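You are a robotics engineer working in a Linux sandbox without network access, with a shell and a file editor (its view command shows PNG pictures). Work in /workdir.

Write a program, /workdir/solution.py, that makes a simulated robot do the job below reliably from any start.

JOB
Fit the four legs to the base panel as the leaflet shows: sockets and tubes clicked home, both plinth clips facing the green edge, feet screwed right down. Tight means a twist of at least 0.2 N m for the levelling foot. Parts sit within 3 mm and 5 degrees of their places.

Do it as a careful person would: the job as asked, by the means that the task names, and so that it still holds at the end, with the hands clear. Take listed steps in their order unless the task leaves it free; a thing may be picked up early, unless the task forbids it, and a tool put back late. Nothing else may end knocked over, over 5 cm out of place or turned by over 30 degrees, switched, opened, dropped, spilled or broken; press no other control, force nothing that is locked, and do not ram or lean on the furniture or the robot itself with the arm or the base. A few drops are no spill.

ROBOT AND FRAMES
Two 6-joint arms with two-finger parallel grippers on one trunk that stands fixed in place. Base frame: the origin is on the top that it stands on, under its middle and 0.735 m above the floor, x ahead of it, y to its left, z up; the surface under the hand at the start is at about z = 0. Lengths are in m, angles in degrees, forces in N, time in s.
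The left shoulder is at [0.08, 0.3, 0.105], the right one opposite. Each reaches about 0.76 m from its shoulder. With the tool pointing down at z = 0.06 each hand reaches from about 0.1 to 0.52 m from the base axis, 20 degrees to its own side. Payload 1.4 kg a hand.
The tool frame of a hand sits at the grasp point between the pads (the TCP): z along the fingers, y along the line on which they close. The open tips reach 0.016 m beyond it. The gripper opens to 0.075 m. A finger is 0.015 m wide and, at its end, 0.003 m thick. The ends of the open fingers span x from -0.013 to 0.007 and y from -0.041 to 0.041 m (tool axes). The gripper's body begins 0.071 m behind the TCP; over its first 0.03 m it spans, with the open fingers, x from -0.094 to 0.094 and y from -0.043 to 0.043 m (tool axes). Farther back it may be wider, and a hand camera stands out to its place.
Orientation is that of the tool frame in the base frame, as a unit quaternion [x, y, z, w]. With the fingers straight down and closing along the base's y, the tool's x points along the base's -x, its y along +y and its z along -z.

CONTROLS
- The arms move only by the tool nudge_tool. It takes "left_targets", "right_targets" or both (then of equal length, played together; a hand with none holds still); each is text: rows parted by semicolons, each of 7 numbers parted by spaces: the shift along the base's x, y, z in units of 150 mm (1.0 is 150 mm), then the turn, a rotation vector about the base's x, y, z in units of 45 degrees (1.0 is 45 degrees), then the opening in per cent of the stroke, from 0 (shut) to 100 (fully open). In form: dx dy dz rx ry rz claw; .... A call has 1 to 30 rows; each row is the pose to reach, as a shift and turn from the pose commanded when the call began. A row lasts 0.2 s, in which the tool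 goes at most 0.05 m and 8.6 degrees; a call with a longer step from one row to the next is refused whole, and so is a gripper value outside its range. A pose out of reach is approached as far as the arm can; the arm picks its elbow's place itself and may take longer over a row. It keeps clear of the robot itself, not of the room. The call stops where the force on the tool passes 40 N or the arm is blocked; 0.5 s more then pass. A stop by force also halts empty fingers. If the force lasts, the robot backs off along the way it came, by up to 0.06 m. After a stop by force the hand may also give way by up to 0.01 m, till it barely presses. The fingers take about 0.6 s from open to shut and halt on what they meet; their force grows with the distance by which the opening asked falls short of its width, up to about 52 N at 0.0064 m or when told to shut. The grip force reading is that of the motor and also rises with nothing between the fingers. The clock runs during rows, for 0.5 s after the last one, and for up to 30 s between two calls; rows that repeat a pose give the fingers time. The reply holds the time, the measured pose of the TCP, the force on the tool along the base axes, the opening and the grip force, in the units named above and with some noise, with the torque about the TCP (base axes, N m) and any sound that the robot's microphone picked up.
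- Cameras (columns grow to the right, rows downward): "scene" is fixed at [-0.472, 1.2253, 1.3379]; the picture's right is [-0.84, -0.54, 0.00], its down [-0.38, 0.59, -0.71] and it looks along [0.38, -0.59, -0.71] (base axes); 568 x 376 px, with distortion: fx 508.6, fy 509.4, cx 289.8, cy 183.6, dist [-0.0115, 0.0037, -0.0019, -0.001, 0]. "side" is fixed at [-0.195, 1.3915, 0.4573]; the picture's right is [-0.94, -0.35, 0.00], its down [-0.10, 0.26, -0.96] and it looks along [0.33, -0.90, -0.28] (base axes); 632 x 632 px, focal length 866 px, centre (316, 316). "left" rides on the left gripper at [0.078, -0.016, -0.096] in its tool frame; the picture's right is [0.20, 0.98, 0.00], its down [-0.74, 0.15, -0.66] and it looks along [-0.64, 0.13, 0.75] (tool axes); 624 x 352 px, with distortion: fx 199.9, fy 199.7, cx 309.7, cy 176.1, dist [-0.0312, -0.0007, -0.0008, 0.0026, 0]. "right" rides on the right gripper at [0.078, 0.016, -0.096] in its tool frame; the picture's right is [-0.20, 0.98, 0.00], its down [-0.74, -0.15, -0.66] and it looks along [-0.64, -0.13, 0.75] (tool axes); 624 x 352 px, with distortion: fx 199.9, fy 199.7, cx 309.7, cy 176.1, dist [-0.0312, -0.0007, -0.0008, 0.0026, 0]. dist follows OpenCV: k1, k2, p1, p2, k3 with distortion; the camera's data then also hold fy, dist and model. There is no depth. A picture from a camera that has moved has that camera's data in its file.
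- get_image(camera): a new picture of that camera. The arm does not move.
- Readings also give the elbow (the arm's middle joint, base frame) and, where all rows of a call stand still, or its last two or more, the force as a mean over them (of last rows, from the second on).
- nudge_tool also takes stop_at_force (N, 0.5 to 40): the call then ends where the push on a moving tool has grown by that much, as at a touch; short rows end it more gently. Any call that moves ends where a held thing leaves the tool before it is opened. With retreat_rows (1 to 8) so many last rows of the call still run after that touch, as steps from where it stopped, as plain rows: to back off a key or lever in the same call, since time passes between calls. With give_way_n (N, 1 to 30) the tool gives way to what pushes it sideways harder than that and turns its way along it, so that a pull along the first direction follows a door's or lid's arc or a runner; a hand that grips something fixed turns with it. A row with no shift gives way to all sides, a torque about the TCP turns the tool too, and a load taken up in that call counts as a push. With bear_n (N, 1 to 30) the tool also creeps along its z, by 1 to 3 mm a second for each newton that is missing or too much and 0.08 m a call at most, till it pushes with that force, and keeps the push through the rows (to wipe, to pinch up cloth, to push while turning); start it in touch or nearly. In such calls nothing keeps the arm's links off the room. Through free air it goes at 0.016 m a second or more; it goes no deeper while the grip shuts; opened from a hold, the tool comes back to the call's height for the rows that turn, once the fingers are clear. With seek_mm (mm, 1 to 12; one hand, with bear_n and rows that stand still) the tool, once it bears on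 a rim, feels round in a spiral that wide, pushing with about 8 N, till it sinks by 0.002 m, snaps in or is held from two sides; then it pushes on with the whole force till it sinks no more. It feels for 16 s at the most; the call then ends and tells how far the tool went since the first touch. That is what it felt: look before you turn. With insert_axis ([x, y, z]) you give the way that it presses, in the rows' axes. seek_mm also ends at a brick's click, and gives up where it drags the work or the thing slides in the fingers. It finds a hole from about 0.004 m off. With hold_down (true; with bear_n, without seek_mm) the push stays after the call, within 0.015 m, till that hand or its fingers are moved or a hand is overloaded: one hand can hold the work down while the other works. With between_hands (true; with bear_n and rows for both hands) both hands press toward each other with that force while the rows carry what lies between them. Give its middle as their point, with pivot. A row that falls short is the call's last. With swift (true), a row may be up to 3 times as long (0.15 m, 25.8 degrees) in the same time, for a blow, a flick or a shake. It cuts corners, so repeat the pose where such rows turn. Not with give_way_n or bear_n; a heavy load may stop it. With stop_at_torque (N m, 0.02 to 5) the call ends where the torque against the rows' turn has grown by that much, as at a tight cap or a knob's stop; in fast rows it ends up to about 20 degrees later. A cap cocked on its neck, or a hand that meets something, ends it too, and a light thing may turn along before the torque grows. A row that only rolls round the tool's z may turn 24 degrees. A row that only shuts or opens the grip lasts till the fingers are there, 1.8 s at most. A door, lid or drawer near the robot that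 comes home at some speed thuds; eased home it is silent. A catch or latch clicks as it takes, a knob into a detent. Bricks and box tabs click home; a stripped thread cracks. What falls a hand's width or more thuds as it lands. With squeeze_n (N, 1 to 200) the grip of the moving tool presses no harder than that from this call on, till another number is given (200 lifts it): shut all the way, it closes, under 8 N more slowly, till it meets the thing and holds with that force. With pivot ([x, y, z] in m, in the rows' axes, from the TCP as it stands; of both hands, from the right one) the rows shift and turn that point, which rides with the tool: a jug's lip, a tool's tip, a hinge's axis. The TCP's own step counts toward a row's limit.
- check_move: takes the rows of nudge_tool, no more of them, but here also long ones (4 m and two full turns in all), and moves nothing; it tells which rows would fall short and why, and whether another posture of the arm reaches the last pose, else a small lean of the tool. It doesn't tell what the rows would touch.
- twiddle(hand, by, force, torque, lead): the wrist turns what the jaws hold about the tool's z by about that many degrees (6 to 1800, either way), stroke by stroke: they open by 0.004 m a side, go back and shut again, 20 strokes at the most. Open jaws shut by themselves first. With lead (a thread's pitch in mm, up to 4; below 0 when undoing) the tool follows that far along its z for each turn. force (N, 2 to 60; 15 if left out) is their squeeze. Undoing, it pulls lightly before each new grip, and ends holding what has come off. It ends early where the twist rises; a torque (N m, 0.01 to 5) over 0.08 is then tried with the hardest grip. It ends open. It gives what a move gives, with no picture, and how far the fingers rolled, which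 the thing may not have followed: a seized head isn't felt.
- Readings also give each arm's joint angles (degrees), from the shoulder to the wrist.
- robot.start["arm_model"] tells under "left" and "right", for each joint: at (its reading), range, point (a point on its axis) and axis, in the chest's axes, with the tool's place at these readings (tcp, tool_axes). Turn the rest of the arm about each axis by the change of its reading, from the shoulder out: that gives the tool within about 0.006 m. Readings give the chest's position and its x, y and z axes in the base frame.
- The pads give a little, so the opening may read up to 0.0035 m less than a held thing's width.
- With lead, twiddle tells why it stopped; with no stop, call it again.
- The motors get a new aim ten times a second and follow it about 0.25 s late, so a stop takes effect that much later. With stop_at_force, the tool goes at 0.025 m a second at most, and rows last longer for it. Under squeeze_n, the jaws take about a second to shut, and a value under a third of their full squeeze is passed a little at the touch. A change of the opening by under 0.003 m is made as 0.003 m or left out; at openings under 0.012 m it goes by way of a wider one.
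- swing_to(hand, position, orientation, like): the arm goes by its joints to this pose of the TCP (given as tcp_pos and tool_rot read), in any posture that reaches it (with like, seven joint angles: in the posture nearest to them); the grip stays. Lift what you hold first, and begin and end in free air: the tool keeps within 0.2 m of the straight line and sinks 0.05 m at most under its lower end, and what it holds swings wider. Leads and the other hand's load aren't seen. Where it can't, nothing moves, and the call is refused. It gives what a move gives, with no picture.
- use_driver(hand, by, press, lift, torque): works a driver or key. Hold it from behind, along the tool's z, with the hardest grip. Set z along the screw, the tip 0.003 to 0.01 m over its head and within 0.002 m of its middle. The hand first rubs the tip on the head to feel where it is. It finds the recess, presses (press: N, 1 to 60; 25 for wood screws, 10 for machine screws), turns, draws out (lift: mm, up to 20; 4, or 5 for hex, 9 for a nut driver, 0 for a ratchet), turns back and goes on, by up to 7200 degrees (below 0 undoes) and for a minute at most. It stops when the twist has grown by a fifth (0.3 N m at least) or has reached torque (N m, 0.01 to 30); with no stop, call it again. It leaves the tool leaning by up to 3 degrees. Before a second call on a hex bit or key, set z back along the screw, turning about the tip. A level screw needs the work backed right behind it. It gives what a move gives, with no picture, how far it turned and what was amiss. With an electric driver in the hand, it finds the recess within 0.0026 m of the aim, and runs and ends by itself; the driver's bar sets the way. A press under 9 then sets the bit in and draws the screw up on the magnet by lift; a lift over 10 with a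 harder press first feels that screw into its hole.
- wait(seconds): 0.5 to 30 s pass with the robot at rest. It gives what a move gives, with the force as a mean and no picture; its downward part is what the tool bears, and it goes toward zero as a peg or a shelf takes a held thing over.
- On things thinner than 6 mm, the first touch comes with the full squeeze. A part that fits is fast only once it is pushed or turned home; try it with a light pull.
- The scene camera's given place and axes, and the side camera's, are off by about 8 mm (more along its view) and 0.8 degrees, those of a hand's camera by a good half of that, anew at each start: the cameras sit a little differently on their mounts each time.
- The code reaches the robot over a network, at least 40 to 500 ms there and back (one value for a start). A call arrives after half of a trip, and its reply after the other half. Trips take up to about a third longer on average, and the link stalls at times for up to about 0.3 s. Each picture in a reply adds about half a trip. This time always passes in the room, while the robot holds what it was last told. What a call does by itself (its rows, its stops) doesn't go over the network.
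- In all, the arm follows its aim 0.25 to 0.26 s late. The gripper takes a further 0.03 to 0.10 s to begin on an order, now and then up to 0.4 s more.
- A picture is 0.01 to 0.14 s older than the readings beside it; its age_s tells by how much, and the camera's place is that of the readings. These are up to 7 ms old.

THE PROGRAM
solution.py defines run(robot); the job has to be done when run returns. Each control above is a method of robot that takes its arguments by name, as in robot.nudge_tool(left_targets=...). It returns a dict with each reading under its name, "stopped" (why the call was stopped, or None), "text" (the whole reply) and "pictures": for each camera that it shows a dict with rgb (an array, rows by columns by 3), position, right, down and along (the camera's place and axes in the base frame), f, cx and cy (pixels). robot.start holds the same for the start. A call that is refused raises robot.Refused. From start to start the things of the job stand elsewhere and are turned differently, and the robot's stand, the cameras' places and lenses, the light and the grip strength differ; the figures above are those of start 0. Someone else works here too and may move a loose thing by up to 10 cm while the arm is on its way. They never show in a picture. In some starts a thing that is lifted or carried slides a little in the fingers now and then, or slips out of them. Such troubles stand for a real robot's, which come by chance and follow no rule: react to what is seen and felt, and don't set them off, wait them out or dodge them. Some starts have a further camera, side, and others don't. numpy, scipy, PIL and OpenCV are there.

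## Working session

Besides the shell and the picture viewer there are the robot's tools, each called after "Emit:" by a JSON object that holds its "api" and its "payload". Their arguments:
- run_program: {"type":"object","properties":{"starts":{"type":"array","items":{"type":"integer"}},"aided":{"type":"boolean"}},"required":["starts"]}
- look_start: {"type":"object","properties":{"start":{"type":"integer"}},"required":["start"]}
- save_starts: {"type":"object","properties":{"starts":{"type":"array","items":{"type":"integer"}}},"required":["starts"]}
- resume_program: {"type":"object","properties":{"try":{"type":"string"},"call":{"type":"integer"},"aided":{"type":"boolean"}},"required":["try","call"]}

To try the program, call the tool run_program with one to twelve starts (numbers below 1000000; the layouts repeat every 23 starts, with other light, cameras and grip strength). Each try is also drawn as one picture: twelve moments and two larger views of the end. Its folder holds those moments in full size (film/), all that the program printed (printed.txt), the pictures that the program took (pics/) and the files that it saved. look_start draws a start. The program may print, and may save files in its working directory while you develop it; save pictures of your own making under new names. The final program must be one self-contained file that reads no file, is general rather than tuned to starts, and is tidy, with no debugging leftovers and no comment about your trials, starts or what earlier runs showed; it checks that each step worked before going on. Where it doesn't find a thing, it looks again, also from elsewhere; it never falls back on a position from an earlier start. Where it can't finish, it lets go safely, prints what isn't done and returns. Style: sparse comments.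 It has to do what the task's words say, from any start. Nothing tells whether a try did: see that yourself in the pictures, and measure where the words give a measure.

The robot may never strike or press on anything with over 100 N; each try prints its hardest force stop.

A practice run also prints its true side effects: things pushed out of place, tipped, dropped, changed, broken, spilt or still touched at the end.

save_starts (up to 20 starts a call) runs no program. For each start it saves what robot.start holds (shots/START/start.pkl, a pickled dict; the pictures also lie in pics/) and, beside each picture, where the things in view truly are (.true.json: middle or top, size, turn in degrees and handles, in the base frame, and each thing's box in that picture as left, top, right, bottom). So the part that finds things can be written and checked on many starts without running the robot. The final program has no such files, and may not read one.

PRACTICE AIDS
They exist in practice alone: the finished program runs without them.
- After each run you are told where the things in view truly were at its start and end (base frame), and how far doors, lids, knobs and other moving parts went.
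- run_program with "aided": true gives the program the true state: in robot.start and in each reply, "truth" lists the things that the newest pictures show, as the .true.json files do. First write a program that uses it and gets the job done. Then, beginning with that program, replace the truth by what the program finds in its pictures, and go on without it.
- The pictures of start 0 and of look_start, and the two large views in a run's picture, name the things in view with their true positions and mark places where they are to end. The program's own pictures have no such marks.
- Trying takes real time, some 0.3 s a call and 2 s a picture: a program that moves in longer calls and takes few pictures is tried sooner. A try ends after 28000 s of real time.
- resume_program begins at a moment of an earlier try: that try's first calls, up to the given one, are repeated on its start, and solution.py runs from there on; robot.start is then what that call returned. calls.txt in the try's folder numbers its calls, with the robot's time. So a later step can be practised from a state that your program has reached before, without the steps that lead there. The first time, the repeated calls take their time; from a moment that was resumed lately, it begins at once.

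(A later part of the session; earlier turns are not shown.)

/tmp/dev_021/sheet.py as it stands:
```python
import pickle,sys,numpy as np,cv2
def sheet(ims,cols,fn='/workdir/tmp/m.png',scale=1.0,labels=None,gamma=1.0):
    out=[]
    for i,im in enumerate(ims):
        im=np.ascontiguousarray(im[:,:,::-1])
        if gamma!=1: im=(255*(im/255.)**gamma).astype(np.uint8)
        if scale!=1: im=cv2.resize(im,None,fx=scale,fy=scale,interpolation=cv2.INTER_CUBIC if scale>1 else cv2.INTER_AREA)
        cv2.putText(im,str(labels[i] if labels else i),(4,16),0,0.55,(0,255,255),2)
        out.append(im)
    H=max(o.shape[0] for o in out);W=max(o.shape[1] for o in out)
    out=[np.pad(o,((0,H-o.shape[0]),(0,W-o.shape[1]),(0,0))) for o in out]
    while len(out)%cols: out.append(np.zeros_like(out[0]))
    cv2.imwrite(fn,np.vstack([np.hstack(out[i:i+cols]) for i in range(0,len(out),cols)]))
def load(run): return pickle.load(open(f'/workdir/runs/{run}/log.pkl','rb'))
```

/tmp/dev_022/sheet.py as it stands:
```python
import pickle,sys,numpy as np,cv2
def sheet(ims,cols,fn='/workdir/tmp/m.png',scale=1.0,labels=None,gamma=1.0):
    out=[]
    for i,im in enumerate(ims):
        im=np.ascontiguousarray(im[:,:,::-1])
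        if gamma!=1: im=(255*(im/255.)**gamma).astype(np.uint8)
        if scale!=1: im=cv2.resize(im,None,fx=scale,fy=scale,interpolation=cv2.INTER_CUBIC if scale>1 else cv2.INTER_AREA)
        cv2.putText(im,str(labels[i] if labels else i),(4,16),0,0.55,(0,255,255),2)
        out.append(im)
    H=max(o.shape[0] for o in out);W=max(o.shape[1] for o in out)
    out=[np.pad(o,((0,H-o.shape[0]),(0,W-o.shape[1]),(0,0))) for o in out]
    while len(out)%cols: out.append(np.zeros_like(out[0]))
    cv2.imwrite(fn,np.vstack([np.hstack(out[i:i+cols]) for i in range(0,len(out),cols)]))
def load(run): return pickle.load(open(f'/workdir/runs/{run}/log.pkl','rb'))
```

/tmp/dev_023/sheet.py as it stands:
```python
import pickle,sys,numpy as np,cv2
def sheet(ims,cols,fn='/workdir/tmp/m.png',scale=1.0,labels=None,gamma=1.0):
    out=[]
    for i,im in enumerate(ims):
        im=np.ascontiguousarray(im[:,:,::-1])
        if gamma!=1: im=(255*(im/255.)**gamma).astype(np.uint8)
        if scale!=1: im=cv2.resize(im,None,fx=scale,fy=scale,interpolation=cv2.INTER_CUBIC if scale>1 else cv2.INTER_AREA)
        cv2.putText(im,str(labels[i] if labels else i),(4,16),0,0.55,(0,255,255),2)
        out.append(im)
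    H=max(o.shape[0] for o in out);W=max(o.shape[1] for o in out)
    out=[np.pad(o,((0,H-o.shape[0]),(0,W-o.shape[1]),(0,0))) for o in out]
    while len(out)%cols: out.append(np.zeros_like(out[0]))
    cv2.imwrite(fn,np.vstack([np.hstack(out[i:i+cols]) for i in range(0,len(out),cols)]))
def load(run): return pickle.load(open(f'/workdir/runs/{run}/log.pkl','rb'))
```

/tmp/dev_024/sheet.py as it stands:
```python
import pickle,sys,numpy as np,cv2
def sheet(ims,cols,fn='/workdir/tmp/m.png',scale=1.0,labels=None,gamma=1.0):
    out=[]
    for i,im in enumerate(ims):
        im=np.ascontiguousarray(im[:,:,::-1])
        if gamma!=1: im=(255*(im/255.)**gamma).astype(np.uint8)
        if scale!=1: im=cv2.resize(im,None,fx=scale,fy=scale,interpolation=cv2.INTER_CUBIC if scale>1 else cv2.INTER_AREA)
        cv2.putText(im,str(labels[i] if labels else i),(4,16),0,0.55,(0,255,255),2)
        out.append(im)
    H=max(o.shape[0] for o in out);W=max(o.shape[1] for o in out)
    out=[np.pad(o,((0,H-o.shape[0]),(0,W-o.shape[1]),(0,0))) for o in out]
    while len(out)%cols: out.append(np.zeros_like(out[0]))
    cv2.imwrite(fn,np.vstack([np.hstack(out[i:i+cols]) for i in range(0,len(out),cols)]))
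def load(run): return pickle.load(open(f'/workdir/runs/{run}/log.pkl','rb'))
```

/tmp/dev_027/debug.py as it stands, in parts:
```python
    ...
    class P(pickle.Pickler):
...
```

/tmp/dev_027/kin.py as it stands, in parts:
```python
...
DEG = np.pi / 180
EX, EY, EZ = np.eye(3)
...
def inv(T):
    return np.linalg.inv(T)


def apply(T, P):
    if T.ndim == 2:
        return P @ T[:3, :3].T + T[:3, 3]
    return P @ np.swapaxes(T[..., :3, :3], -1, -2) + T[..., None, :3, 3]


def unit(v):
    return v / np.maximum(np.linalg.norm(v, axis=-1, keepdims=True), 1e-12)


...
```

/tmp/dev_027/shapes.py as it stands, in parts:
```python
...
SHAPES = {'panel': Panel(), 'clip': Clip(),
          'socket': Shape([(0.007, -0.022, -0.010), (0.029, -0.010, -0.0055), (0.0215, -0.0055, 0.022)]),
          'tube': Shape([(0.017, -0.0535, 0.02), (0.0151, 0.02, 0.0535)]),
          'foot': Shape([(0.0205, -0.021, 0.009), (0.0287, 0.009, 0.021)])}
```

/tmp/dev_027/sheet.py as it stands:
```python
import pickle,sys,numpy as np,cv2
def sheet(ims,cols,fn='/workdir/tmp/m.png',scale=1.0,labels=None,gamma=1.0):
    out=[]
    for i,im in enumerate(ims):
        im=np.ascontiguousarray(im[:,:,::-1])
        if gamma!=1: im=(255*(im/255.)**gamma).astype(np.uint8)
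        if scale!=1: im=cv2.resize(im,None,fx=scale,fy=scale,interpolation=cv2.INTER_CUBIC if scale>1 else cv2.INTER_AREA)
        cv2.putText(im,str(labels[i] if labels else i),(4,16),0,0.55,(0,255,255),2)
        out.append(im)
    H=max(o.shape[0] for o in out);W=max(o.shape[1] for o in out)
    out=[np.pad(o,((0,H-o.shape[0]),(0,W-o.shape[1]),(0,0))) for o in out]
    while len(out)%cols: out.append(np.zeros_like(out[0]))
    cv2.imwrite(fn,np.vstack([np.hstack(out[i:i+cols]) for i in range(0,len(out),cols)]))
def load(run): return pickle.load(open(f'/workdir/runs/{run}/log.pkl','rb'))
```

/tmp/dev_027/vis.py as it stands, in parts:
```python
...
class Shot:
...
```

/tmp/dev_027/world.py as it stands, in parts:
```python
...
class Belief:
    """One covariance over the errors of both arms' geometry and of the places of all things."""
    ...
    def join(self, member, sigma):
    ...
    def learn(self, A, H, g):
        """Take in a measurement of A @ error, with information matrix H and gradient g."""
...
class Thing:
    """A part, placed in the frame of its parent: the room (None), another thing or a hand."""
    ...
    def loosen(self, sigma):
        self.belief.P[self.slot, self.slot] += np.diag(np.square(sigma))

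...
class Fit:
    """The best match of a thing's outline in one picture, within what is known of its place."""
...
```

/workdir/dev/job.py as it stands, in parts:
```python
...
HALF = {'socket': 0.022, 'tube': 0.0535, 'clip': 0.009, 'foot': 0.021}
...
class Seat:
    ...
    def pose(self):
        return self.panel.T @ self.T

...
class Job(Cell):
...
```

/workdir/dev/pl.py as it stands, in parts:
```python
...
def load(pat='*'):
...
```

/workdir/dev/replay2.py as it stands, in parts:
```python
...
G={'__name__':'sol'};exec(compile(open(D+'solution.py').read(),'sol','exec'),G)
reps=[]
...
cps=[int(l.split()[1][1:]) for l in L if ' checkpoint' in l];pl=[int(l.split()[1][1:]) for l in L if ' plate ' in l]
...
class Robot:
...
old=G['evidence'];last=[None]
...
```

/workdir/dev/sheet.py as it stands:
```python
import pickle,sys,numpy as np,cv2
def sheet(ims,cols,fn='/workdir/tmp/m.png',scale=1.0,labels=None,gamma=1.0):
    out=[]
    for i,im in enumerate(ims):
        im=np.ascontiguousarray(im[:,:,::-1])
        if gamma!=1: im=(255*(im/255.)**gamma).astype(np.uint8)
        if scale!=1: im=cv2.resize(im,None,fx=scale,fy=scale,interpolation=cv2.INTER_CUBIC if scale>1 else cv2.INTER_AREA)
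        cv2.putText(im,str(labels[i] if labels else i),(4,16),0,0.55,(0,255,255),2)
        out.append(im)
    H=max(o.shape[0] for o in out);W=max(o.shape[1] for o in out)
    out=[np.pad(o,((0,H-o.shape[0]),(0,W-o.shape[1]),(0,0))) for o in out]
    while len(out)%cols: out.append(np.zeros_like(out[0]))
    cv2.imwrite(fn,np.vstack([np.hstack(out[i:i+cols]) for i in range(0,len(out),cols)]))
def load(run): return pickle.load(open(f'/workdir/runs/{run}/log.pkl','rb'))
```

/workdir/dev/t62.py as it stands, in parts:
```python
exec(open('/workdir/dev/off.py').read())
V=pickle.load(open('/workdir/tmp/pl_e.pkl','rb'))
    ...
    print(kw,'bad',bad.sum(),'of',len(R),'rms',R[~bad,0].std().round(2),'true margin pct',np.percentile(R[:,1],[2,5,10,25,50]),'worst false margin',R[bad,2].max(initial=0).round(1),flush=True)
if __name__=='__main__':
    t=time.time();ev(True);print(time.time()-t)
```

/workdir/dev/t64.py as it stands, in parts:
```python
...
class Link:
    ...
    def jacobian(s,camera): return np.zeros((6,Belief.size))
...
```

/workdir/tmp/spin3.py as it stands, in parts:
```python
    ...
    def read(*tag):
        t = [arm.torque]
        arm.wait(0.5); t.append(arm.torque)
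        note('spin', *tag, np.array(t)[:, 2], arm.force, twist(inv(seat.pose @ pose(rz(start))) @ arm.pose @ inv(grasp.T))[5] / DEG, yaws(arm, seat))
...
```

```bash
cd /workdir/dev; python3 - <<'E'
import cv2,numpy as np
from sheet import sheet
L=[(122,86),(122,87),(122,90),(122,93),(102,95),(102,98),(108,73),(108,77)]
ims=[cv2.imread('/workdir/runs/027_start%d/v%03d.jpg'%n)[:,:,::-1][0:360,340:640] for n in L]
sheet(ims,4,scale=1.6,gamma=0.55,labels=L)
E
awk '{n=substr($2,2)+0} n>=500 && n<=640' ../runs/027_start122/notes.txt | grep "hover\|sunk\|tried\|TROUBLE\|reach\|deliver\|put down\|push\|left\|checkpoint\|said\|gripped" | grep -v "travel\|fits" | cut -c1-100 | head -30
```

```text
844 #502 hover [-1.4 2.0 33.9 -0.1 -0.2]
848 #504 sunk [-0.6 1.3 26.6 -1.0 0.2] [-1.3 0.9 0.9]
850 #505 tried [-0.6 1.4 26.4 0.5 -0.4] [0.1 -1.0 6.1]
850 #505 TROUBLE the tube does not go in
855 #508 deliver 3 0.4295
855 #508 put down 0.1192 [0.369 0.064 0.071] [0.0 0.0 1.0]
873 #520 reach left tube [0.366 0.069 0.071] tilt 30
890 #530 gripped 0.0294 [-2.0 -1.1 0.6 -0.5 -0.2 -0.0]
895 #534 deliver 3 0.4939
912 #546 hover [-0.2 0.6 32.3 1.0 0.0]
916 #548 sunk [0.6 0.4 26.3 0.2 0.4] [-1.1 1.0 2.4]
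918 #549 tried [-0.4 0.6 26.0 0.8 0.3] [1.0 -1.2 6.4]
928 #557 hover [-0.3 0.9 30.8 0.4 0.5]
932 #559 sunk [0.5 0.1 27.9 0.1 0.7] [-0.12 0.0 0.72]
934 #560 tried [1.3 -0.2 26.6 0.8 0.4] [1.0 -2.1 6.9]
944 #568 hover [-2.0 -0.8 33.9 1.3 0.1]
948 #570 sunk [-1.0 -1.8 25.2 0.2 0.7] [-1.1 1.0 0.0]
950 #571 tried [-2.3 -2.8 11.1 -0.2 1.4] [2.5 -1.7 0.9]
952 #572 push 3 [-1.9 -1.7 4.0 0.7 0.8] [0.9 -1.5 7.0] 0.0294
954 #573 push 12 [-0.2 -1.1 0.6 0.3 0.7] [0.3 -0.6 11.1] 0.0294
956 #574 push 17 [0.5 -1.4 -1.2 0.0 0.8] [-1.3 0.2 14.4] 0.0294
958 #575 push 22 [3.1 -2.2 -4.2 -0.5 0.9] [-0.4 -1.1 20.6] 0.0294
960 #576 said ['heard: snap']
960 #576 push 27 [4.3 -3.1 -6.8 -0.8 1.2] [-2.0 -1.0 24.0] 0.0294
971 #583 left True [-0.384 -0.192 0.429 -0.213 0.047] -140
971 #583 checkpoint 
971 #583 reach right tube [0.264 -0.246 0.017] tilt 70
994 #594 gripped 0.033 [-1.6 0.3 0.6 0.6 0.1 0.2]
998 #597 deliver 0 2.26
1019 #611 hover [-0.1 -1.4 33.8 -0.5 2.2]
```

View /workdir/tmp/m.png

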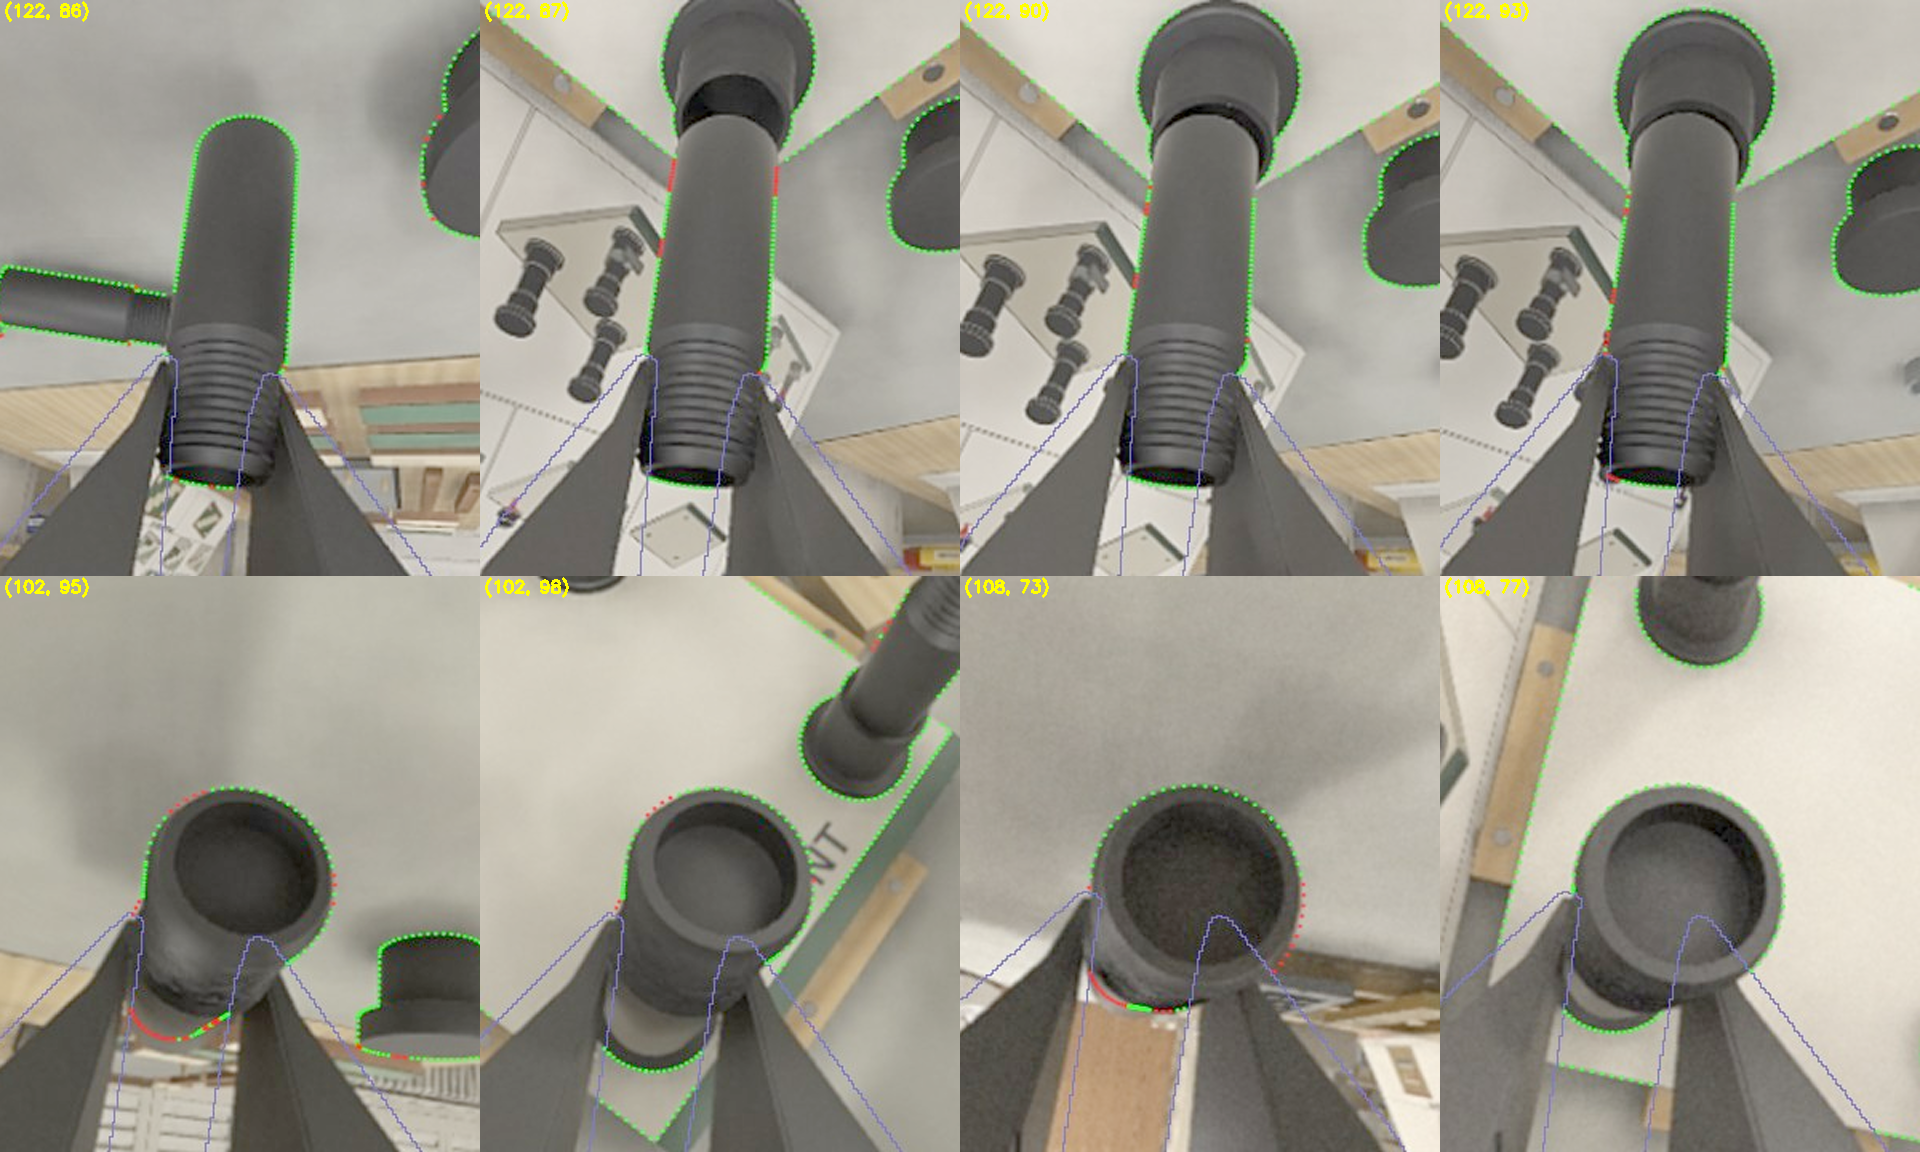

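```bash
cd /workdir/dev; cat build.py; mkdir -p ../tmp/tips; cat > replay3.py <<'E'
# replay3.py run : believed and true pose of held tubes
src=open('/workdir/dev/replay2.py').read().split('out=[]')[0];exec(src)
out=[];np.set_printoptions(precision=1,suppress=True,linewidth=200)
hv=[int(l.split()[1][1:]) for l in L if ' hover ' in l]
def note(tag,*a):
    if tag=='in hand':
        arm=next(x for x in job.arms if x.held);part=arm.held;seat=job.seat
        tr=[r for c,nm,k,r in reps[:R.i] if r.get('truth')][-1]['truth']
        near=lambda name,p: min([t for t in tr if t['name']==name],key=lambda t:np.linalg.norm(np.array(t['centre'])-p),default=None)
        s=arm.shot
        out.append(dict(run=run,call=R.i,tilt=arm.grasp.tilt,grasp=arm.grasp.T,hole=seat.hole,pose=part.pose,T=part.T,seat=seat.pose,hand=arm.pose,C=arm.camera,mount=arm.mount,tube=near('leg tube',part.pose[:3,3]),socket=near('leg socket',seat.pose[:3,3]),
            pic=dict(rgb=s.rgb,f=s.f[0],fy=s.f[1],cx=s.c[0],cy=s.c[1],dist=s.dist),hidden=s.hidden,others=[(o.kind,o.pose) for o in job.parts if o is not part],name=arm.hand))
    if tag in('gripped','tried','sunk'):
        arm=next((x for x in job.arms if x.low),None)
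        out.append(dict(tag=tag,call=R.i,args=a))
G['note']=note
for n,e in list(zip(cps,cps[1:]))[4:8]:
    R=Robot(n,e)
    job=G['thaw'](open(D+'state%04d.pkl'%n,'rb').read(),R)
    G['Job']=lambda r: job
    try: G['_run'](R)
    except SystemExit: pass
    except AssertionError as x: print(run,n,'diverged',x)
pickle.dump(out,open('/workdir/tmp/tips/%s.pkl'%run,'wb'))
E
export OMP_NUM_THREADS=1 OPENBLAS_NUM_THREADS=1; (for r in 24_47 24_48 24_49 24_59 24_60 24_62 24_63 24_65 24_66 24_67 24_68 22_0 22_10 22_11 22_12 22_15 22_18 22_4 22_5 22_6 22_8 22_9; do echo $r; done) | timeout 570 xargs -P2 -n1 python3 replay3.py 2>&1 | tail; python3 - <<'E'
import pickle
for v in pickle.load(open('/workdir/tmp/tips/24_62.pkl','rb'))[:12]: print({k:v[k] for k in v if k in('tag','call','tilt','tube','socket')})
E
```

```text
import sys,re
mods='kin vis shapes world find arm room cell plan job'.split()
s=''.join(open('/workdir/dev/%s.py'%m).read() for m in mods)
if 'final' in sys.argv:
    s=''.join(l for l in s.splitlines(True) if not l.strip().startswith('note('))
else:
    s+=open('/workdir/dev/debug.py').read()
    for a in sys.argv[1:]:
        if a.endswith('.pkl'):
            import base64;s+='\nSTATE=%r\n'%base64.b64encode(open(a,'rb').read());continue
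        s+='\n'+(open(a).read() if a.endswith('.py') else a)+'\n'
compile(s,'solution.py','exec')
open('/workdir/solution.py','w').write(s)
print(len(s.splitlines()),'lines')
  File "sol", line 1919, in work
  File "sol", line 1878, in persist
  File "sol", line 1919, in <lambda>
  File "sol", line 1894, in advance
  File "sol", line 1575, in fetch
  File "sol", line 1590, in check_hold
  File "/workdir/dev/replay3.py", line 7, in note
    arm=next(x for x in job.arms if x.held);part=arm.held;seat=job.seat
                                                               ^^^^^^^^
AttributeError: 'Job' object has no attribute 'seat'. Did you mean: 'seats'?
{'tag': 'gripped', 'call': 247}
{'call': 251, 'tilt': -55, 'tube': {'name': 'leg tube', 'centre': [0.092, -0.117, 0.046], 'size': [0.034, 0.034, 0.107], 'yaw': 92.0, 'tilt': 90, 'foot_top_z': [0.025, 0.066]}, 'socket': {'name': 'leg socket', 'centre': [0.455, 0.08, 0.029], 'size': [0.058, 0.058, 0.044], 'yaw': -115.0, 'tilt': 0, 'foot_top_z': [0.007, 0.051]}}
{'call': 255, 'tilt': -55, 'tube': {'name': 'leg tube', 'centre': [0.455, 0.08, 0.119], 'size': [0.034, 0.034, 0.107], 'yaw': 179.0, 'tilt': 3, 'foot_top_z': [0.064, 0.173]}, 'socket': {'name': 'leg socket', 'centre': [0.455, 0.08, 0.029], 'size': [0.058, 0.058, 0.044], 'yaw': -115.0, 'tilt': 0, 'foot_top_z': [0.007, 0.051]}}
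{'call': 259, 'tilt': -55, 'tube': {'name': 'leg tube', 'centre': [0.455, 0.08, 0.111], 'size': [0.034, 0.034, 0.107], 'yaw': -176.0, 'tilt': 2, 'foot_top_z': [0.057, 0.165]}, 'socket': {'name': 'leg socket', 'centre': [0.455, 0.079, 0.029], 'size': [0.058, 0.058, 0.044], 'yaw': -115.0, 'tilt': 2, 'foot_top_z': [0.006, 0.052]}}
{'call': 263, 'tilt': -55, 'tube': {'name': 'leg tube', 'centre': [0.455, 0.081, 0.111], 'size': [0.034, 0.034, 0.107], 'yaw': -177.0, 'tilt': 1, 'foot_top_z': [0.057, 0.164]}, 'socket': {'name': 'leg socket', 'centre': [0.455, 0.079, 0.029], 'size': [0.058, 0.058, 0.044], 'yaw': -115.0, 'tilt': 2, 'foot_top_z': [0.006, 0.052]}}
{'tag': 'sunk', 'call': 265}
{'tag': 'tried', 'call': 266}
{'tag': 'gripped', 'call': 291}
{'tag': 'gripped', 'call': 309}
{'call': 313, 'tilt': -45, 'tube': {'name': 'leg tube', 'centre': [0.242, -0.189, 0.04], 'size': [0.034, 0.034, 0.107], 'yaw': -73.0, 'tilt': 89, 'foot_top_z': [0.023, 0.058]}, 'socket': {'name': 'leg socket', 'centre': [0.455, 0.25, 0.028], 'size': [0.058, 0.058, 0.044], 'yaw': -151.0, 'tilt': 0, 'foot_top_z': [0.006, 0.05]}}
{'call': 317, 'tilt': -45, 'tube': {'name': 'leg tube', 'centre': [0.453, 0.251, 0.12], 'size': [0.034, 0.034, 0.107], 'yaw': 103.0, 'tilt': 4, 'foot_top_z': [0.065, 0.175]}, 'socket': {'name': 'leg socket', 'centre': [0.455, 0.25, 0.028], 'size': [0.058, 0.058, 0.044], 'yaw': -151.0, 'tilt': 0, 'foot_top_z': [0.006, 0.05]}}
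{'call': 321, 'tilt': -45, 'tube': {'name': 'leg tube', 'centre': [0.455, 0.251, 0.109], 'size': [0.034, 0.034, 0.107], 'yaw': 100.0, 'tilt': 4, 'foot_top_z': [0.054, 0.164]}, 'socket': {'name': 'leg socket', 'centre': [0.455, 0.25, 0.028], 'size': [0.058, 0.058, 0.044], 'yaw': -151.0, 'tilt': 0, 'foot_top_z': [0.006, 0.05]}}
```

```bash
cd /workdir/dev; cat > hook_tip.py <<'E'
_note0, _cnt = note, [0]
def note(tag, *a):
    _note0(tag, *a)
    if tag in ('in hand', 'gripped'):
        job = Job(None)
        arm = next((x for x in job.arms if x.low or x.held))
        part = arm.held or min((p for p in job.parts if p.kind == 'tube'), key=lambda p: np.linalg.norm(p.pose[:3, 3] - arm.pose[:3, 3]))
        _note0('axis', part.pose[:3, 2] * 57.3, part.pose[:3, 3] * 1e3, job.seat.pose[:3, 3] * 1e3)
        _note0('truth', arm, part)
        _note0('truth', arm, job.seat.below[0])
    if tag == 'tried':
        _cnt[0] += 1
        if _cnt[0] >= 2:
            raise RuntimeError('enough')
E
python3 build.py ../runs/027_start108/state0295.pkl hook_tip.py
```

```text
2215 lines
```

Emit:
{"api": "resume_program", "payload": {"try": "027_start108", "call": 295, "aided": true}}

```text
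start 108: the program ran to its end; ended at 585 s after 75 calls; force stops 0; side effects: lg tube1 is still touched; picture: runs/028_start108/film.png
truly, at the start (base frame, m): plinth clip middle [0.458, 0.427, 0.009], turned -112.0 degrees; plinth clip middle [0.514, -0.161, 0.009], turned -113.0 degrees; leg socket middle [0.206, 0.391, 0.028], turned -87.0 degrees; leg tube middle [0.247, 0.509, 0.017], turned 162.0 degrees; levelling foot middle [0.117, 0.472, 0.021], turned 109.0 degrees; leg socket middle [0.114, -0.005, 0.022], turned -4.0 degrees; leg tube middle [0.09, -0.115, 0.017], turned -178.0 degrees; levelling foot middle [0.63, -0.147, 0.021], turned -172.0 degrees; leg socket middle [0.298, 0.397, 0.028], turned -87.0 degrees; leg tube middle [0.415, 0.566, 0.017], turned -50.0 degrees; levelling foot middle [0.598, 0.54, 0.021], turned 91.0 degrees; leg socket middle [0.424, -0.03, 0.028], turned -79.0 degrees; leg tube middle [0.243, -0.192, 0.017], turned 81.0 degrees; levelling foot middle [0.415, -0.18, 0.021], turned -39.0 degrees; face plate middle [0.44, -0.375, 0.022], turned -90.0 degrees; plate rest middle [0.36, -0.375, 0.009], turned -90.0 degrees
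truly, at the end (base frame, m): plinth clip middle [0.458, 0.427, 0.009], turned -112.0 degrees; plinth clip middle [0.514, -0.161, 0.009], turned -113.0 degrees; leg socket middle [0.275, 0.25, 0.028], turned -146.0 degrees; leg tube middle [0.276, 0.08, 0.103], turned 60.0 degrees; levelling foot middle [0.117, 0.472, 0.021], turned 109.0 degrees; leg socket middle [0.455, 0.08, 0.028], turned 40.0 degrees; leg tube middle [0.455, 0.08, 0.077], turned 172.0 degrees; levelling foot middle [0.63, -0.147, 0.021], turned -172.0 degrees; leg socket middle [0.454, 0.25, 0.028], turned -110.0 degrees; leg tube middle [0.415, 0.566, 0.017], turned -50.0 degrees; levelling foot middle [0.598, 0.54, 0.021], turned 91.0 degrees; leg socket middle [0.274, 0.08, 0.028], turned -39.0 degrees; leg tube middle [0.454, 0.249, 0.077], turned 99.0 degrees; levelling foot middle [0.415, -0.18, 0.021], turned -39.0 degrees; base panel middle [0.364, 0.165, 0.009], turned -90.0 degrees; socket block middle [0.379, -0.039, 0.009], turned -79.0 degrees
eat, turn, seat.entry, 0.001 if part.kind == 'clip' else 0.0006)
    ~~~~~~~~~~~^^^^^^^^^^^^^^^^^^^^^^^^^^^^^^^^^^^^^^^^^^^^^^^^^^^^^^^^^^^^^^^^^^^^^^^
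  File "solution.py", line 1779, in engage
    note('tried', seat.miss(part) * MM[:5], arm.force)
    ~~~~^^^^^^^^^^^^^^^^^^^^^^^^^^^^^^^^^^^^^^^^^^^^^^
  File "solution.py", line 2214, in note
    raise RuntimeError('enough')
RuntimeError: enough
```

```bash
cd /workdir/runs; grep -v "align\|travel" 028_start108/notes.txt | cut -c1-130 | head -70
```

```text
474 #295 checkpoint 
474 #295 choose [[3.6 6.5 3.0] [4.1 6.3 3.5] [4.3 6.6 3.7]]
474 #295 reach left tube [0.233 -0.194 0.018] tilt -45
483 #299 fits v071 f82/0.96/1.1 t155/0.82/0.7
489 #304 fits v072 f55/0.78/1.0 t174/0.58/1.7!
489 #304 fits v073 t167/0.56/6.1!
492 #306 gripped 0.0329 [-0.906 0.949 0.094 -0.459 -0.345 0.366]
492 #306 axis [9.3 56.5 0.1] [232.7 -193.8 17.6] [449.0 246.9 76.1]
492 #306 truth [0.233 -0.194 0.018] ([0.244, -0.192, 0.017], 166.0, 90)
492 #306 truth [0.449 0.247 0.029] ([0.455, 0.25, 0.029], -110.0, 0)
496 #310 fits v074 f56/0.89/0.8 t110/0.59/3.7!
496 #310 fits v075 t110/0.71/1.1!
496 #310 in hand 0.0329 [0.853 0.05 -0.145 0.41 0.336 -0.412] False
496 #310 axis [9.3 56.5 0.5] [233.3 -193.3 44.6] [449.0 246.9 76.1]
496 #310 truth [0.233 -0.193 0.045] ([0.244, -0.192, 0.044], -110.0, 90)
496 #310 truth [0.449 0.247 0.029] ([0.455, 0.25, 0.029], -110.0, 0)
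496 #310 deliver 3 2.699
507 #314 fits v076 p141/1.00/2.0 s17/1.00/0.9 s61/0.89/1.9 s42/1.00/0.2 s55/0.96/0.5 t48/0.98/1.2
507 #314 in hand 0.0329 [0.676 0.043 0.815 0.112 0.98 -0.245] True
507 #314 axis [0.7 -0.0 57.3] [447.9 247.7 121.8] [449.0 246.8 76.1]
507 #314 truth [0.448 0.248 0.122] ([0.454, 0.251, 0.123], 100.0, 1)
507 #314 truth [0.449 0.247 0.029] ([0.455, 0.25, 0.029], -110.0, 0)
510 #317 fits v077 p136/0.99/1.7 s19/1.00/0.6 s64/0.91/0.4 s39/1.00/0.6 s54/0.98/0.7 t46/1.00/0.7
510 #317 in hand 0.0329 [0.8 0.1 1.0 0.3 1.3 -0.5] True
510 #317 axis [0.1 -0.0 57.3] [449.5 247.6 110.0] [449.0 246.7 76.1]
510 #317 truth [0.45 0.248 0.11] ([0.455, 0.251, 0.111], 100.0, 1)
510 #317 truth [0.449 0.247 0.029] ([0.455, 0.25, 0.029], -110.0, 0)
516 #322 fits v078 p135/0.99/2.6 s19/1.00/0.4 s64/0.91/0.5 s38/1.00/0.5 s54/1.00/0.3 t46/1.00/0.6
516 #322 in hand 0.0329 [0.9 0.2 1.1 0.3 1.6 -0.6] True
516 #322 axis [-1.2 0.0 57.3] [449.8 247.4 109.5] [449.0 246.7 76.1]
516 #322 truth [0.45 0.247 0.11] ([0.455, 0.251, 0.111], 99.0, 2)
516 #322 truth [0.449 0.247 0.029] ([0.455, 0.25, 0.029], -110.0, 0)
521 #327 fits v079 p136/0.99/2.7 s19/1.00/0.6 s64/0.89/0.2 s38/1.00/0.6 s54/1.00/0.4 t45/1.00/0.6
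521 #327 in hand 0.0329 [1.1 0.2 1.2 0.2 1.8 -0.6] True
521 #327 axis [-1.2 0.3 57.3] [449.8 247.0 109.5] [448.9 246.7 76.1]
521 #327 truth [0.45 0.247 0.109] ([0.456, 0.251, 0.111], 99.0, 2)
521 #327 truth [0.449 0.247 0.029] ([0.455, 0.25, 0.029], -110.0, 0)
525 #330 hover [-0.3 -0.4 32.5 0.6 0.1]
528 #332 sunk [0.6 -0.3 26.1 -0.3 -0.2] [-0.9 -0.1 1.8]
529 #333 tried [-0.1 2.5 20.8 0.2 -1.1] [0.9 0.8 2.0]
531 #334 push 3 [0.2 -0.4 4.8 0.4 0.3] [-0.2 -0.4 2.3] 0.0329
533 #335 push 12 [0.8 -1.8 -2.6 -0.1 0.9] [1.1 0.0 11.4] 0.0329
535 #336 push 17 [1.3 -2.1 -3.8 -0.3 1.0] [0.3 -0.8 14.1] 0.0329
537 #337 said ['heard: snap']
537 #337 push 22 [1.7 -2.0 -5.6 -0.4 1.0] [-0.7 0.1 18.7] 0.0329
545 #343 fits v080 p133/0.99/2.2 s44/1.00/0.6 s61/0.87/0.7 s34/1.00/0.7 s53/0.96/0.6 t41/1.00/1.0
545 #343 left True [0.036 -0.02 0.098 0.036 0.298] -80.19
545 #343 truth [0.449 0.247 0.076] ([0.454, 0.249, 0.077], 99.0, 1)
545 #343 checkpoint 
545 #343 choose [[2.7 6.4] [4.2 7.5]]
545 #343 reach left tube [0.243 0.508 0.017] tilt -45
554 #347 fits v081 p111/0.90/1.2 t57/0.91/2.6 s62/0.87/1.5 c120/0.78/0.6 t15/0.93/0.8! s32/0.78/0.8 s20/0.80/0.2 t153/0.89/1.7
560 #352 fits v082 p53/0.98/0.7 t34/0.94/3.4 s60/0.80/0.7 c54/0.43/0.5! s38/0.92/0.4 t167/0.88/2.3
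563 #354 gripped 0.0329 [0.034 0.109 0.314 -0.029 -0.703 -0.495]
563 #354 axis [-54.4 18.1 0.2] [243.8 507.8 17.0] [267.1 78.8 76.1]
563 #354 truth [0.244 0.508 0.017] ([0.247, 0.509, 0.017], -118.0, 90)
563 #354 truth [0.267 0.079 0.028] ([0.274, 0.08, 0.028], -39.0, 0)
566 #357 fits v083 p89/0.97/0.9 t47/1.00/2.0 s57/0.72/1.1 t38/0.92/1.3 s42/0.83/0.8 t106/0.75/4.2
566 #357 in hand 0.0329 [1.5 -0.2 -0.4 -1.2 4.5 1.0] True
566 #357 axis [-54.5 17.4 4.1] [241.9 509.1 44.9] [267.1 78.8 76.1]
566 #357 truth [0.242 0.509 0.045] ([0.247, 0.509, 0.046], 71.0, 90)
566 #357 truth [0.267 0.079 0.028] ([0.274, 0.08, 0.028], -39.0, 0)
566 #357 deliver 0 1.738
574 #361 fits v084 p69/1.00/1.8 s13/1.00/0.7! t40/0.68/2.1 s46/1.00/0.6 c100/0.88/0.5 t43/0.63/2.0
574 #361 in hand 0.0329 [1.3 -0.0 0.4 -0.5 4.1 0.3] True
574 #361 axis [0.1 -0.5 57.3] [266.1 78.3 126.7] [267.2 78.7 76.1]
574 #361 truth [0.266 0.078 0.127] ([0.274, 0.081, 0.126], 61.0, 4)
574 #361 truth [0.267 0.079 0.028] ([0.274, 0.08, 0.028], -39.0, 0)
578 #364 fits v085 p70/1.00/1.9 s15/1.00/0.8! t33/0.67/2.1 s50/1.00/0.7 c56/0.84/0.5 t41/0.98/2.3
578 #364 in hand 0.0329 [1.0 0.1 1.2 -0.3 3.8 0.1] True
```

```bash
cd /workdir/dev; cat > replay3.py <<'E'
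# replay3.py run : in-hand sequences
src=open('/workdir/dev/replay2.py').read().split('out=[]')[0];exec(src)
out=[];old=G['JOB'].check_hold;inv=G['inv']
def ch(self,arm):
    part=arm.held;A=G['adjoint'](inv(arm.pose@G['shift'](part.T[:3,3])))@(part.jacobian()-arm.jacobian(camera=True))
    rec=dict(T0=part.T.copy(),S0=A@self.belief.P@A.T,mount0=arm.mount)
    old(self,arm);s=arm.shot
    tr=[r for c,nm,k,r in reps[:R.i] if r.get('truth')][-1:]
    rec.update(call=R.i,T=part.T.copy(),hand=arm.pose,mount=arm.mount,truth=tr and tr[0]['truth'],
       pic=dict(rgb=s.rgb,f=s.f[0],fy=s.f[1],cx=s.c[0],cy=s.c[1],dist=s.dist),hidden=s.hidden,others=[(o.kind,o.pose) for o in self.parts if o is not part])
    if out: out[-1]['steps'].append(rec);out[-1].update(kind=part.kind,tilt=arm.grasp.tilt,grasp=arm.grasp.T,name=arm.hand)
G['JOB'].check_hold=ch
def note(tag,*a):
    if tag=='gripped': out.append(dict(run=run,call=R.i,steps=[],events=[]))
    if tag in('hover','sunk','tried','push'):
        arm=next(x for x in job.arms if x.held)
        out[-1]['events'].append(dict(tag=tag,call=R.i,hand=arm.pose,seat=job.seat.pose,T=arm.held.T.copy(),mount=arm.mount,force=arm.force,n=len(out[-1]['steps'])))
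G['note']=note
for n,e in list(zip(cps,cps[1:]))[0:8]:
    R=Robot(n,e)
    job=G['thaw'](open(D+'state%04d.pkl'%n,'rb').read(),R)
    G['Job']=lambda r: job
    try: G['_run'](R)
    except SystemExit: pass
    except AssertionError as x: print(run,n,'diverged',x)
pickle.dump([o for o in out if o['steps']],open('/workdir/tmp/tips/%s.pkl'%run,'wb'))
E
rm ../tmp/tips/*; export OMP_NUM_THREADS=1 OPENBLAS_NUM_THREADS=1; (for r in 27_108 27_102 27_122 27_100 27_101 27_103 27_104 27_105 27_106 27_107 27_109 27_110 24_47 24_48 24_49 24_59 24_60 24_62 24_63 24_65 24_66 24_67 24_68; do echo $r; done) | xargs -P2 -n1 python3 replay3.py 2>&1 | tail; ls ../tmp/tips | wc -l
```

```text
24_48 233 diverged (241, 'wait', 'nudge_tool')
23
```

```bash
cd /workdir/dev; cat > tp.py <<'E'
exec(open('/workdir/dev/off.py').read())
import collections
class O:
    def __init__(s,k,T): s.kind,s.shape,s.pose=k,SHAPES[k],T
class Link:
    def __init__(s,C,b): s.camera,s.belief=C,b
    def jacobian(s,camera): return np.zeros((6,Belief.size))
D=[o for f in sorted(glob.glob('/workdir/tmp/tips/*.pkl')) for o in pickle.load(open(f,'rb'))]
for o in D:
    for s in o['steps']: s['shot']=Shot(s['pic']);s['shot'].hidden=s['hidden']
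def refit(o,loose=np.r_[0.0003,0,0.0003,0,0.3*DEG,0],upto=99):
    """part poses in the camera frame after each picture"""
    s=o['steps'][0];b=Belief();t=Thing(o['kind'],s['T0'].copy());b.join(t,np.ones(6));b.P[t.slot,t.slot]=s['S0'];m=s['mount0'];out=[];rng=np.random.default_rng(0)
    for s in o['steps'][:upto]:
        C=s['hand']@s['mount'];others=[O(k,m@inv(C)@T) for k,T in s['others']]
        t.loosen(loose);f=Fit(s['shot'],Link(m,b),t,others,rng)
        if not f.sound:
            P=b.P.copy();t.loosen(np.r_[0.004,0,0.004,0,10*DEG,0]);g=Fit(s['shot'],Link(m,b),t,others,rng)
            if g.sound and g.quality>max(0.72,f.quality+0.15): f=g
            else: b.P=P
        if f.sound: b.learn(f.A,f.H,f.g)
        out.append((inv(m)@t.T,f))
    return out
def entered(o): return next((e for e in o['events'] if e['tag']=='push'),None)
def tipmiss(o,e,X):
    """tip miss in (ahead, aside) axes of the hand"""
    P=e['hand']@e['mount']@X;d=apply(P,-HALF[o['kind']]*EZ)-e['seat'][:3,3]
    y=unit(e['hand'][:3,1]*[1,1,0]);x=np.cross(y,EZ)
    return np.array([d@x,d@y])*1e3
def report(kind,**kw):
    S=collections.defaultdict(list)
    for o in D:
        e=entered(o)
        if o['kind']==kind and e and e['n']:
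            r=refit(o,upto=e['n'],**kw)
            S[o['tilt']].append(np.r_[tipmiss(o,e,inv(e['mount'])@e['T']),tipmiss(o,e,r[-1][0]),tipmiss(o,e,r[0][0]),tipmiss(o,e,inv(o['steps'][0]['mount0'])@o['steps'][0]['T0']),np.mean([f.sound for _,f in r])])
    for k in sorted(S):
        a=np.array(S[k]);print(kind,k,len(a),'mean',a.mean(0),'sd',a.std(0)[:8])
    return S
if __name__=='__main__':
    print('old | new | first picture | prior');report('tube');report('socket')
E
OMP_NUM_THREADS=1 python3 tp.py
```

```text
old | new | first picture | prior
tube -70 3 mean [ 0.38  0.89  0.64  1.04  0.53  1.03 -1.03  0.82  1.  ] sd [0.89 0.91 1.29 0.8  1.53 0.81 0.97 0.89]
tube -55 8 mean [0.31 0.06 0.28 0.04 0.91 0.14 0.24 0.15 0.94] sd [1.   0.58 1.01 0.63 0.84 0.69 0.59 0.66]
tube -45 36 mean [ 0.29 -0.01  0.3  -0.02  0.02 -0.01  0.49 -0.06  0.97] sd [1.15 0.84 1.13 0.84 1.67 0.72 1.   0.63]
tube 15 3 mean [-0.44  0.54 -0.44  0.54 -0.35  0.55 -0.96  0.55  1.  ] sd [0.23 0.49 0.23 0.49 0.47 0.57 0.71 0.66]
tube 30 2 mean [2.14 0.6  2.13 0.6  1.35 0.71 0.31 0.23 1.  ] sd [0.45 0.29 0.46 0.29 0.6  0.17 1.54 0.25]
tube 60 17 mean [0.61 0.11 0.69 0.11 1.03 0.14 0.8  0.13 0.97] sd [1.16 0.71 1.42 0.71 1.14 0.7  1.13 0.66]
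tube 70 22 mean [-0.24 -0.09 -0.23 -0.09 -0.2  -0.08 -0.07 -0.13  0.97] sd [1.13 0.86 1.13 0.86 1.22 0.84 1.79 1.  ]
socket -45 1 mean [ 0.46 -0.29  0.47 -0.29  2.41 -0.44  2.26 -0.58  1.  ] sd [0. 0. 0. 0. 0. 0. 0. 0.]
socket -30 1 mean [ 0.31 -0.4   0.31 -0.4   0.4  -0.28 -0.46 -0.09  1.  ] sd [0. 0. 0. 0. 0. 0. 0. 0.]
socket -15 1 mean [ 1.21 -0.21  1.2  -0.21  0.89 -0.37  0.52 -0.69  1.  ] sd [0. 0. 0. 0. 0. 0. 0. 0.]
socket 0 11 mean [ 0.57  0.11  0.58  0.1   0.39  0.11 -0.41  0.12  1.  ] sd [0.46 0.34 0.46 0.34 0.43 0.29 0.78 0.32]
socket 10 52 mean [ 0.06 -0.04  0.06 -0.04  0.04 -0.06 -0.48 -0.12  1.  ] sd [0.36 0.5  0.36 0.5  0.63 0.51 0.8  0.6 ]
socket 20 19 mean [-0.2  -0.09 -0.19 -0.09 -0.09 -0.1  -0.52 -0.42  1.  ] sd [0.65 0.46 0.66 0.46 0.66 0.5  0.89 0.74]
socket 30 6 mean [ 0.4  -0.21  0.4  -0.21  0.4  -0.23  0.28 -0.67  1.  ] sd [0.39 0.58 0.39 0.58 0.41 0.54 0.52 0.56]
```

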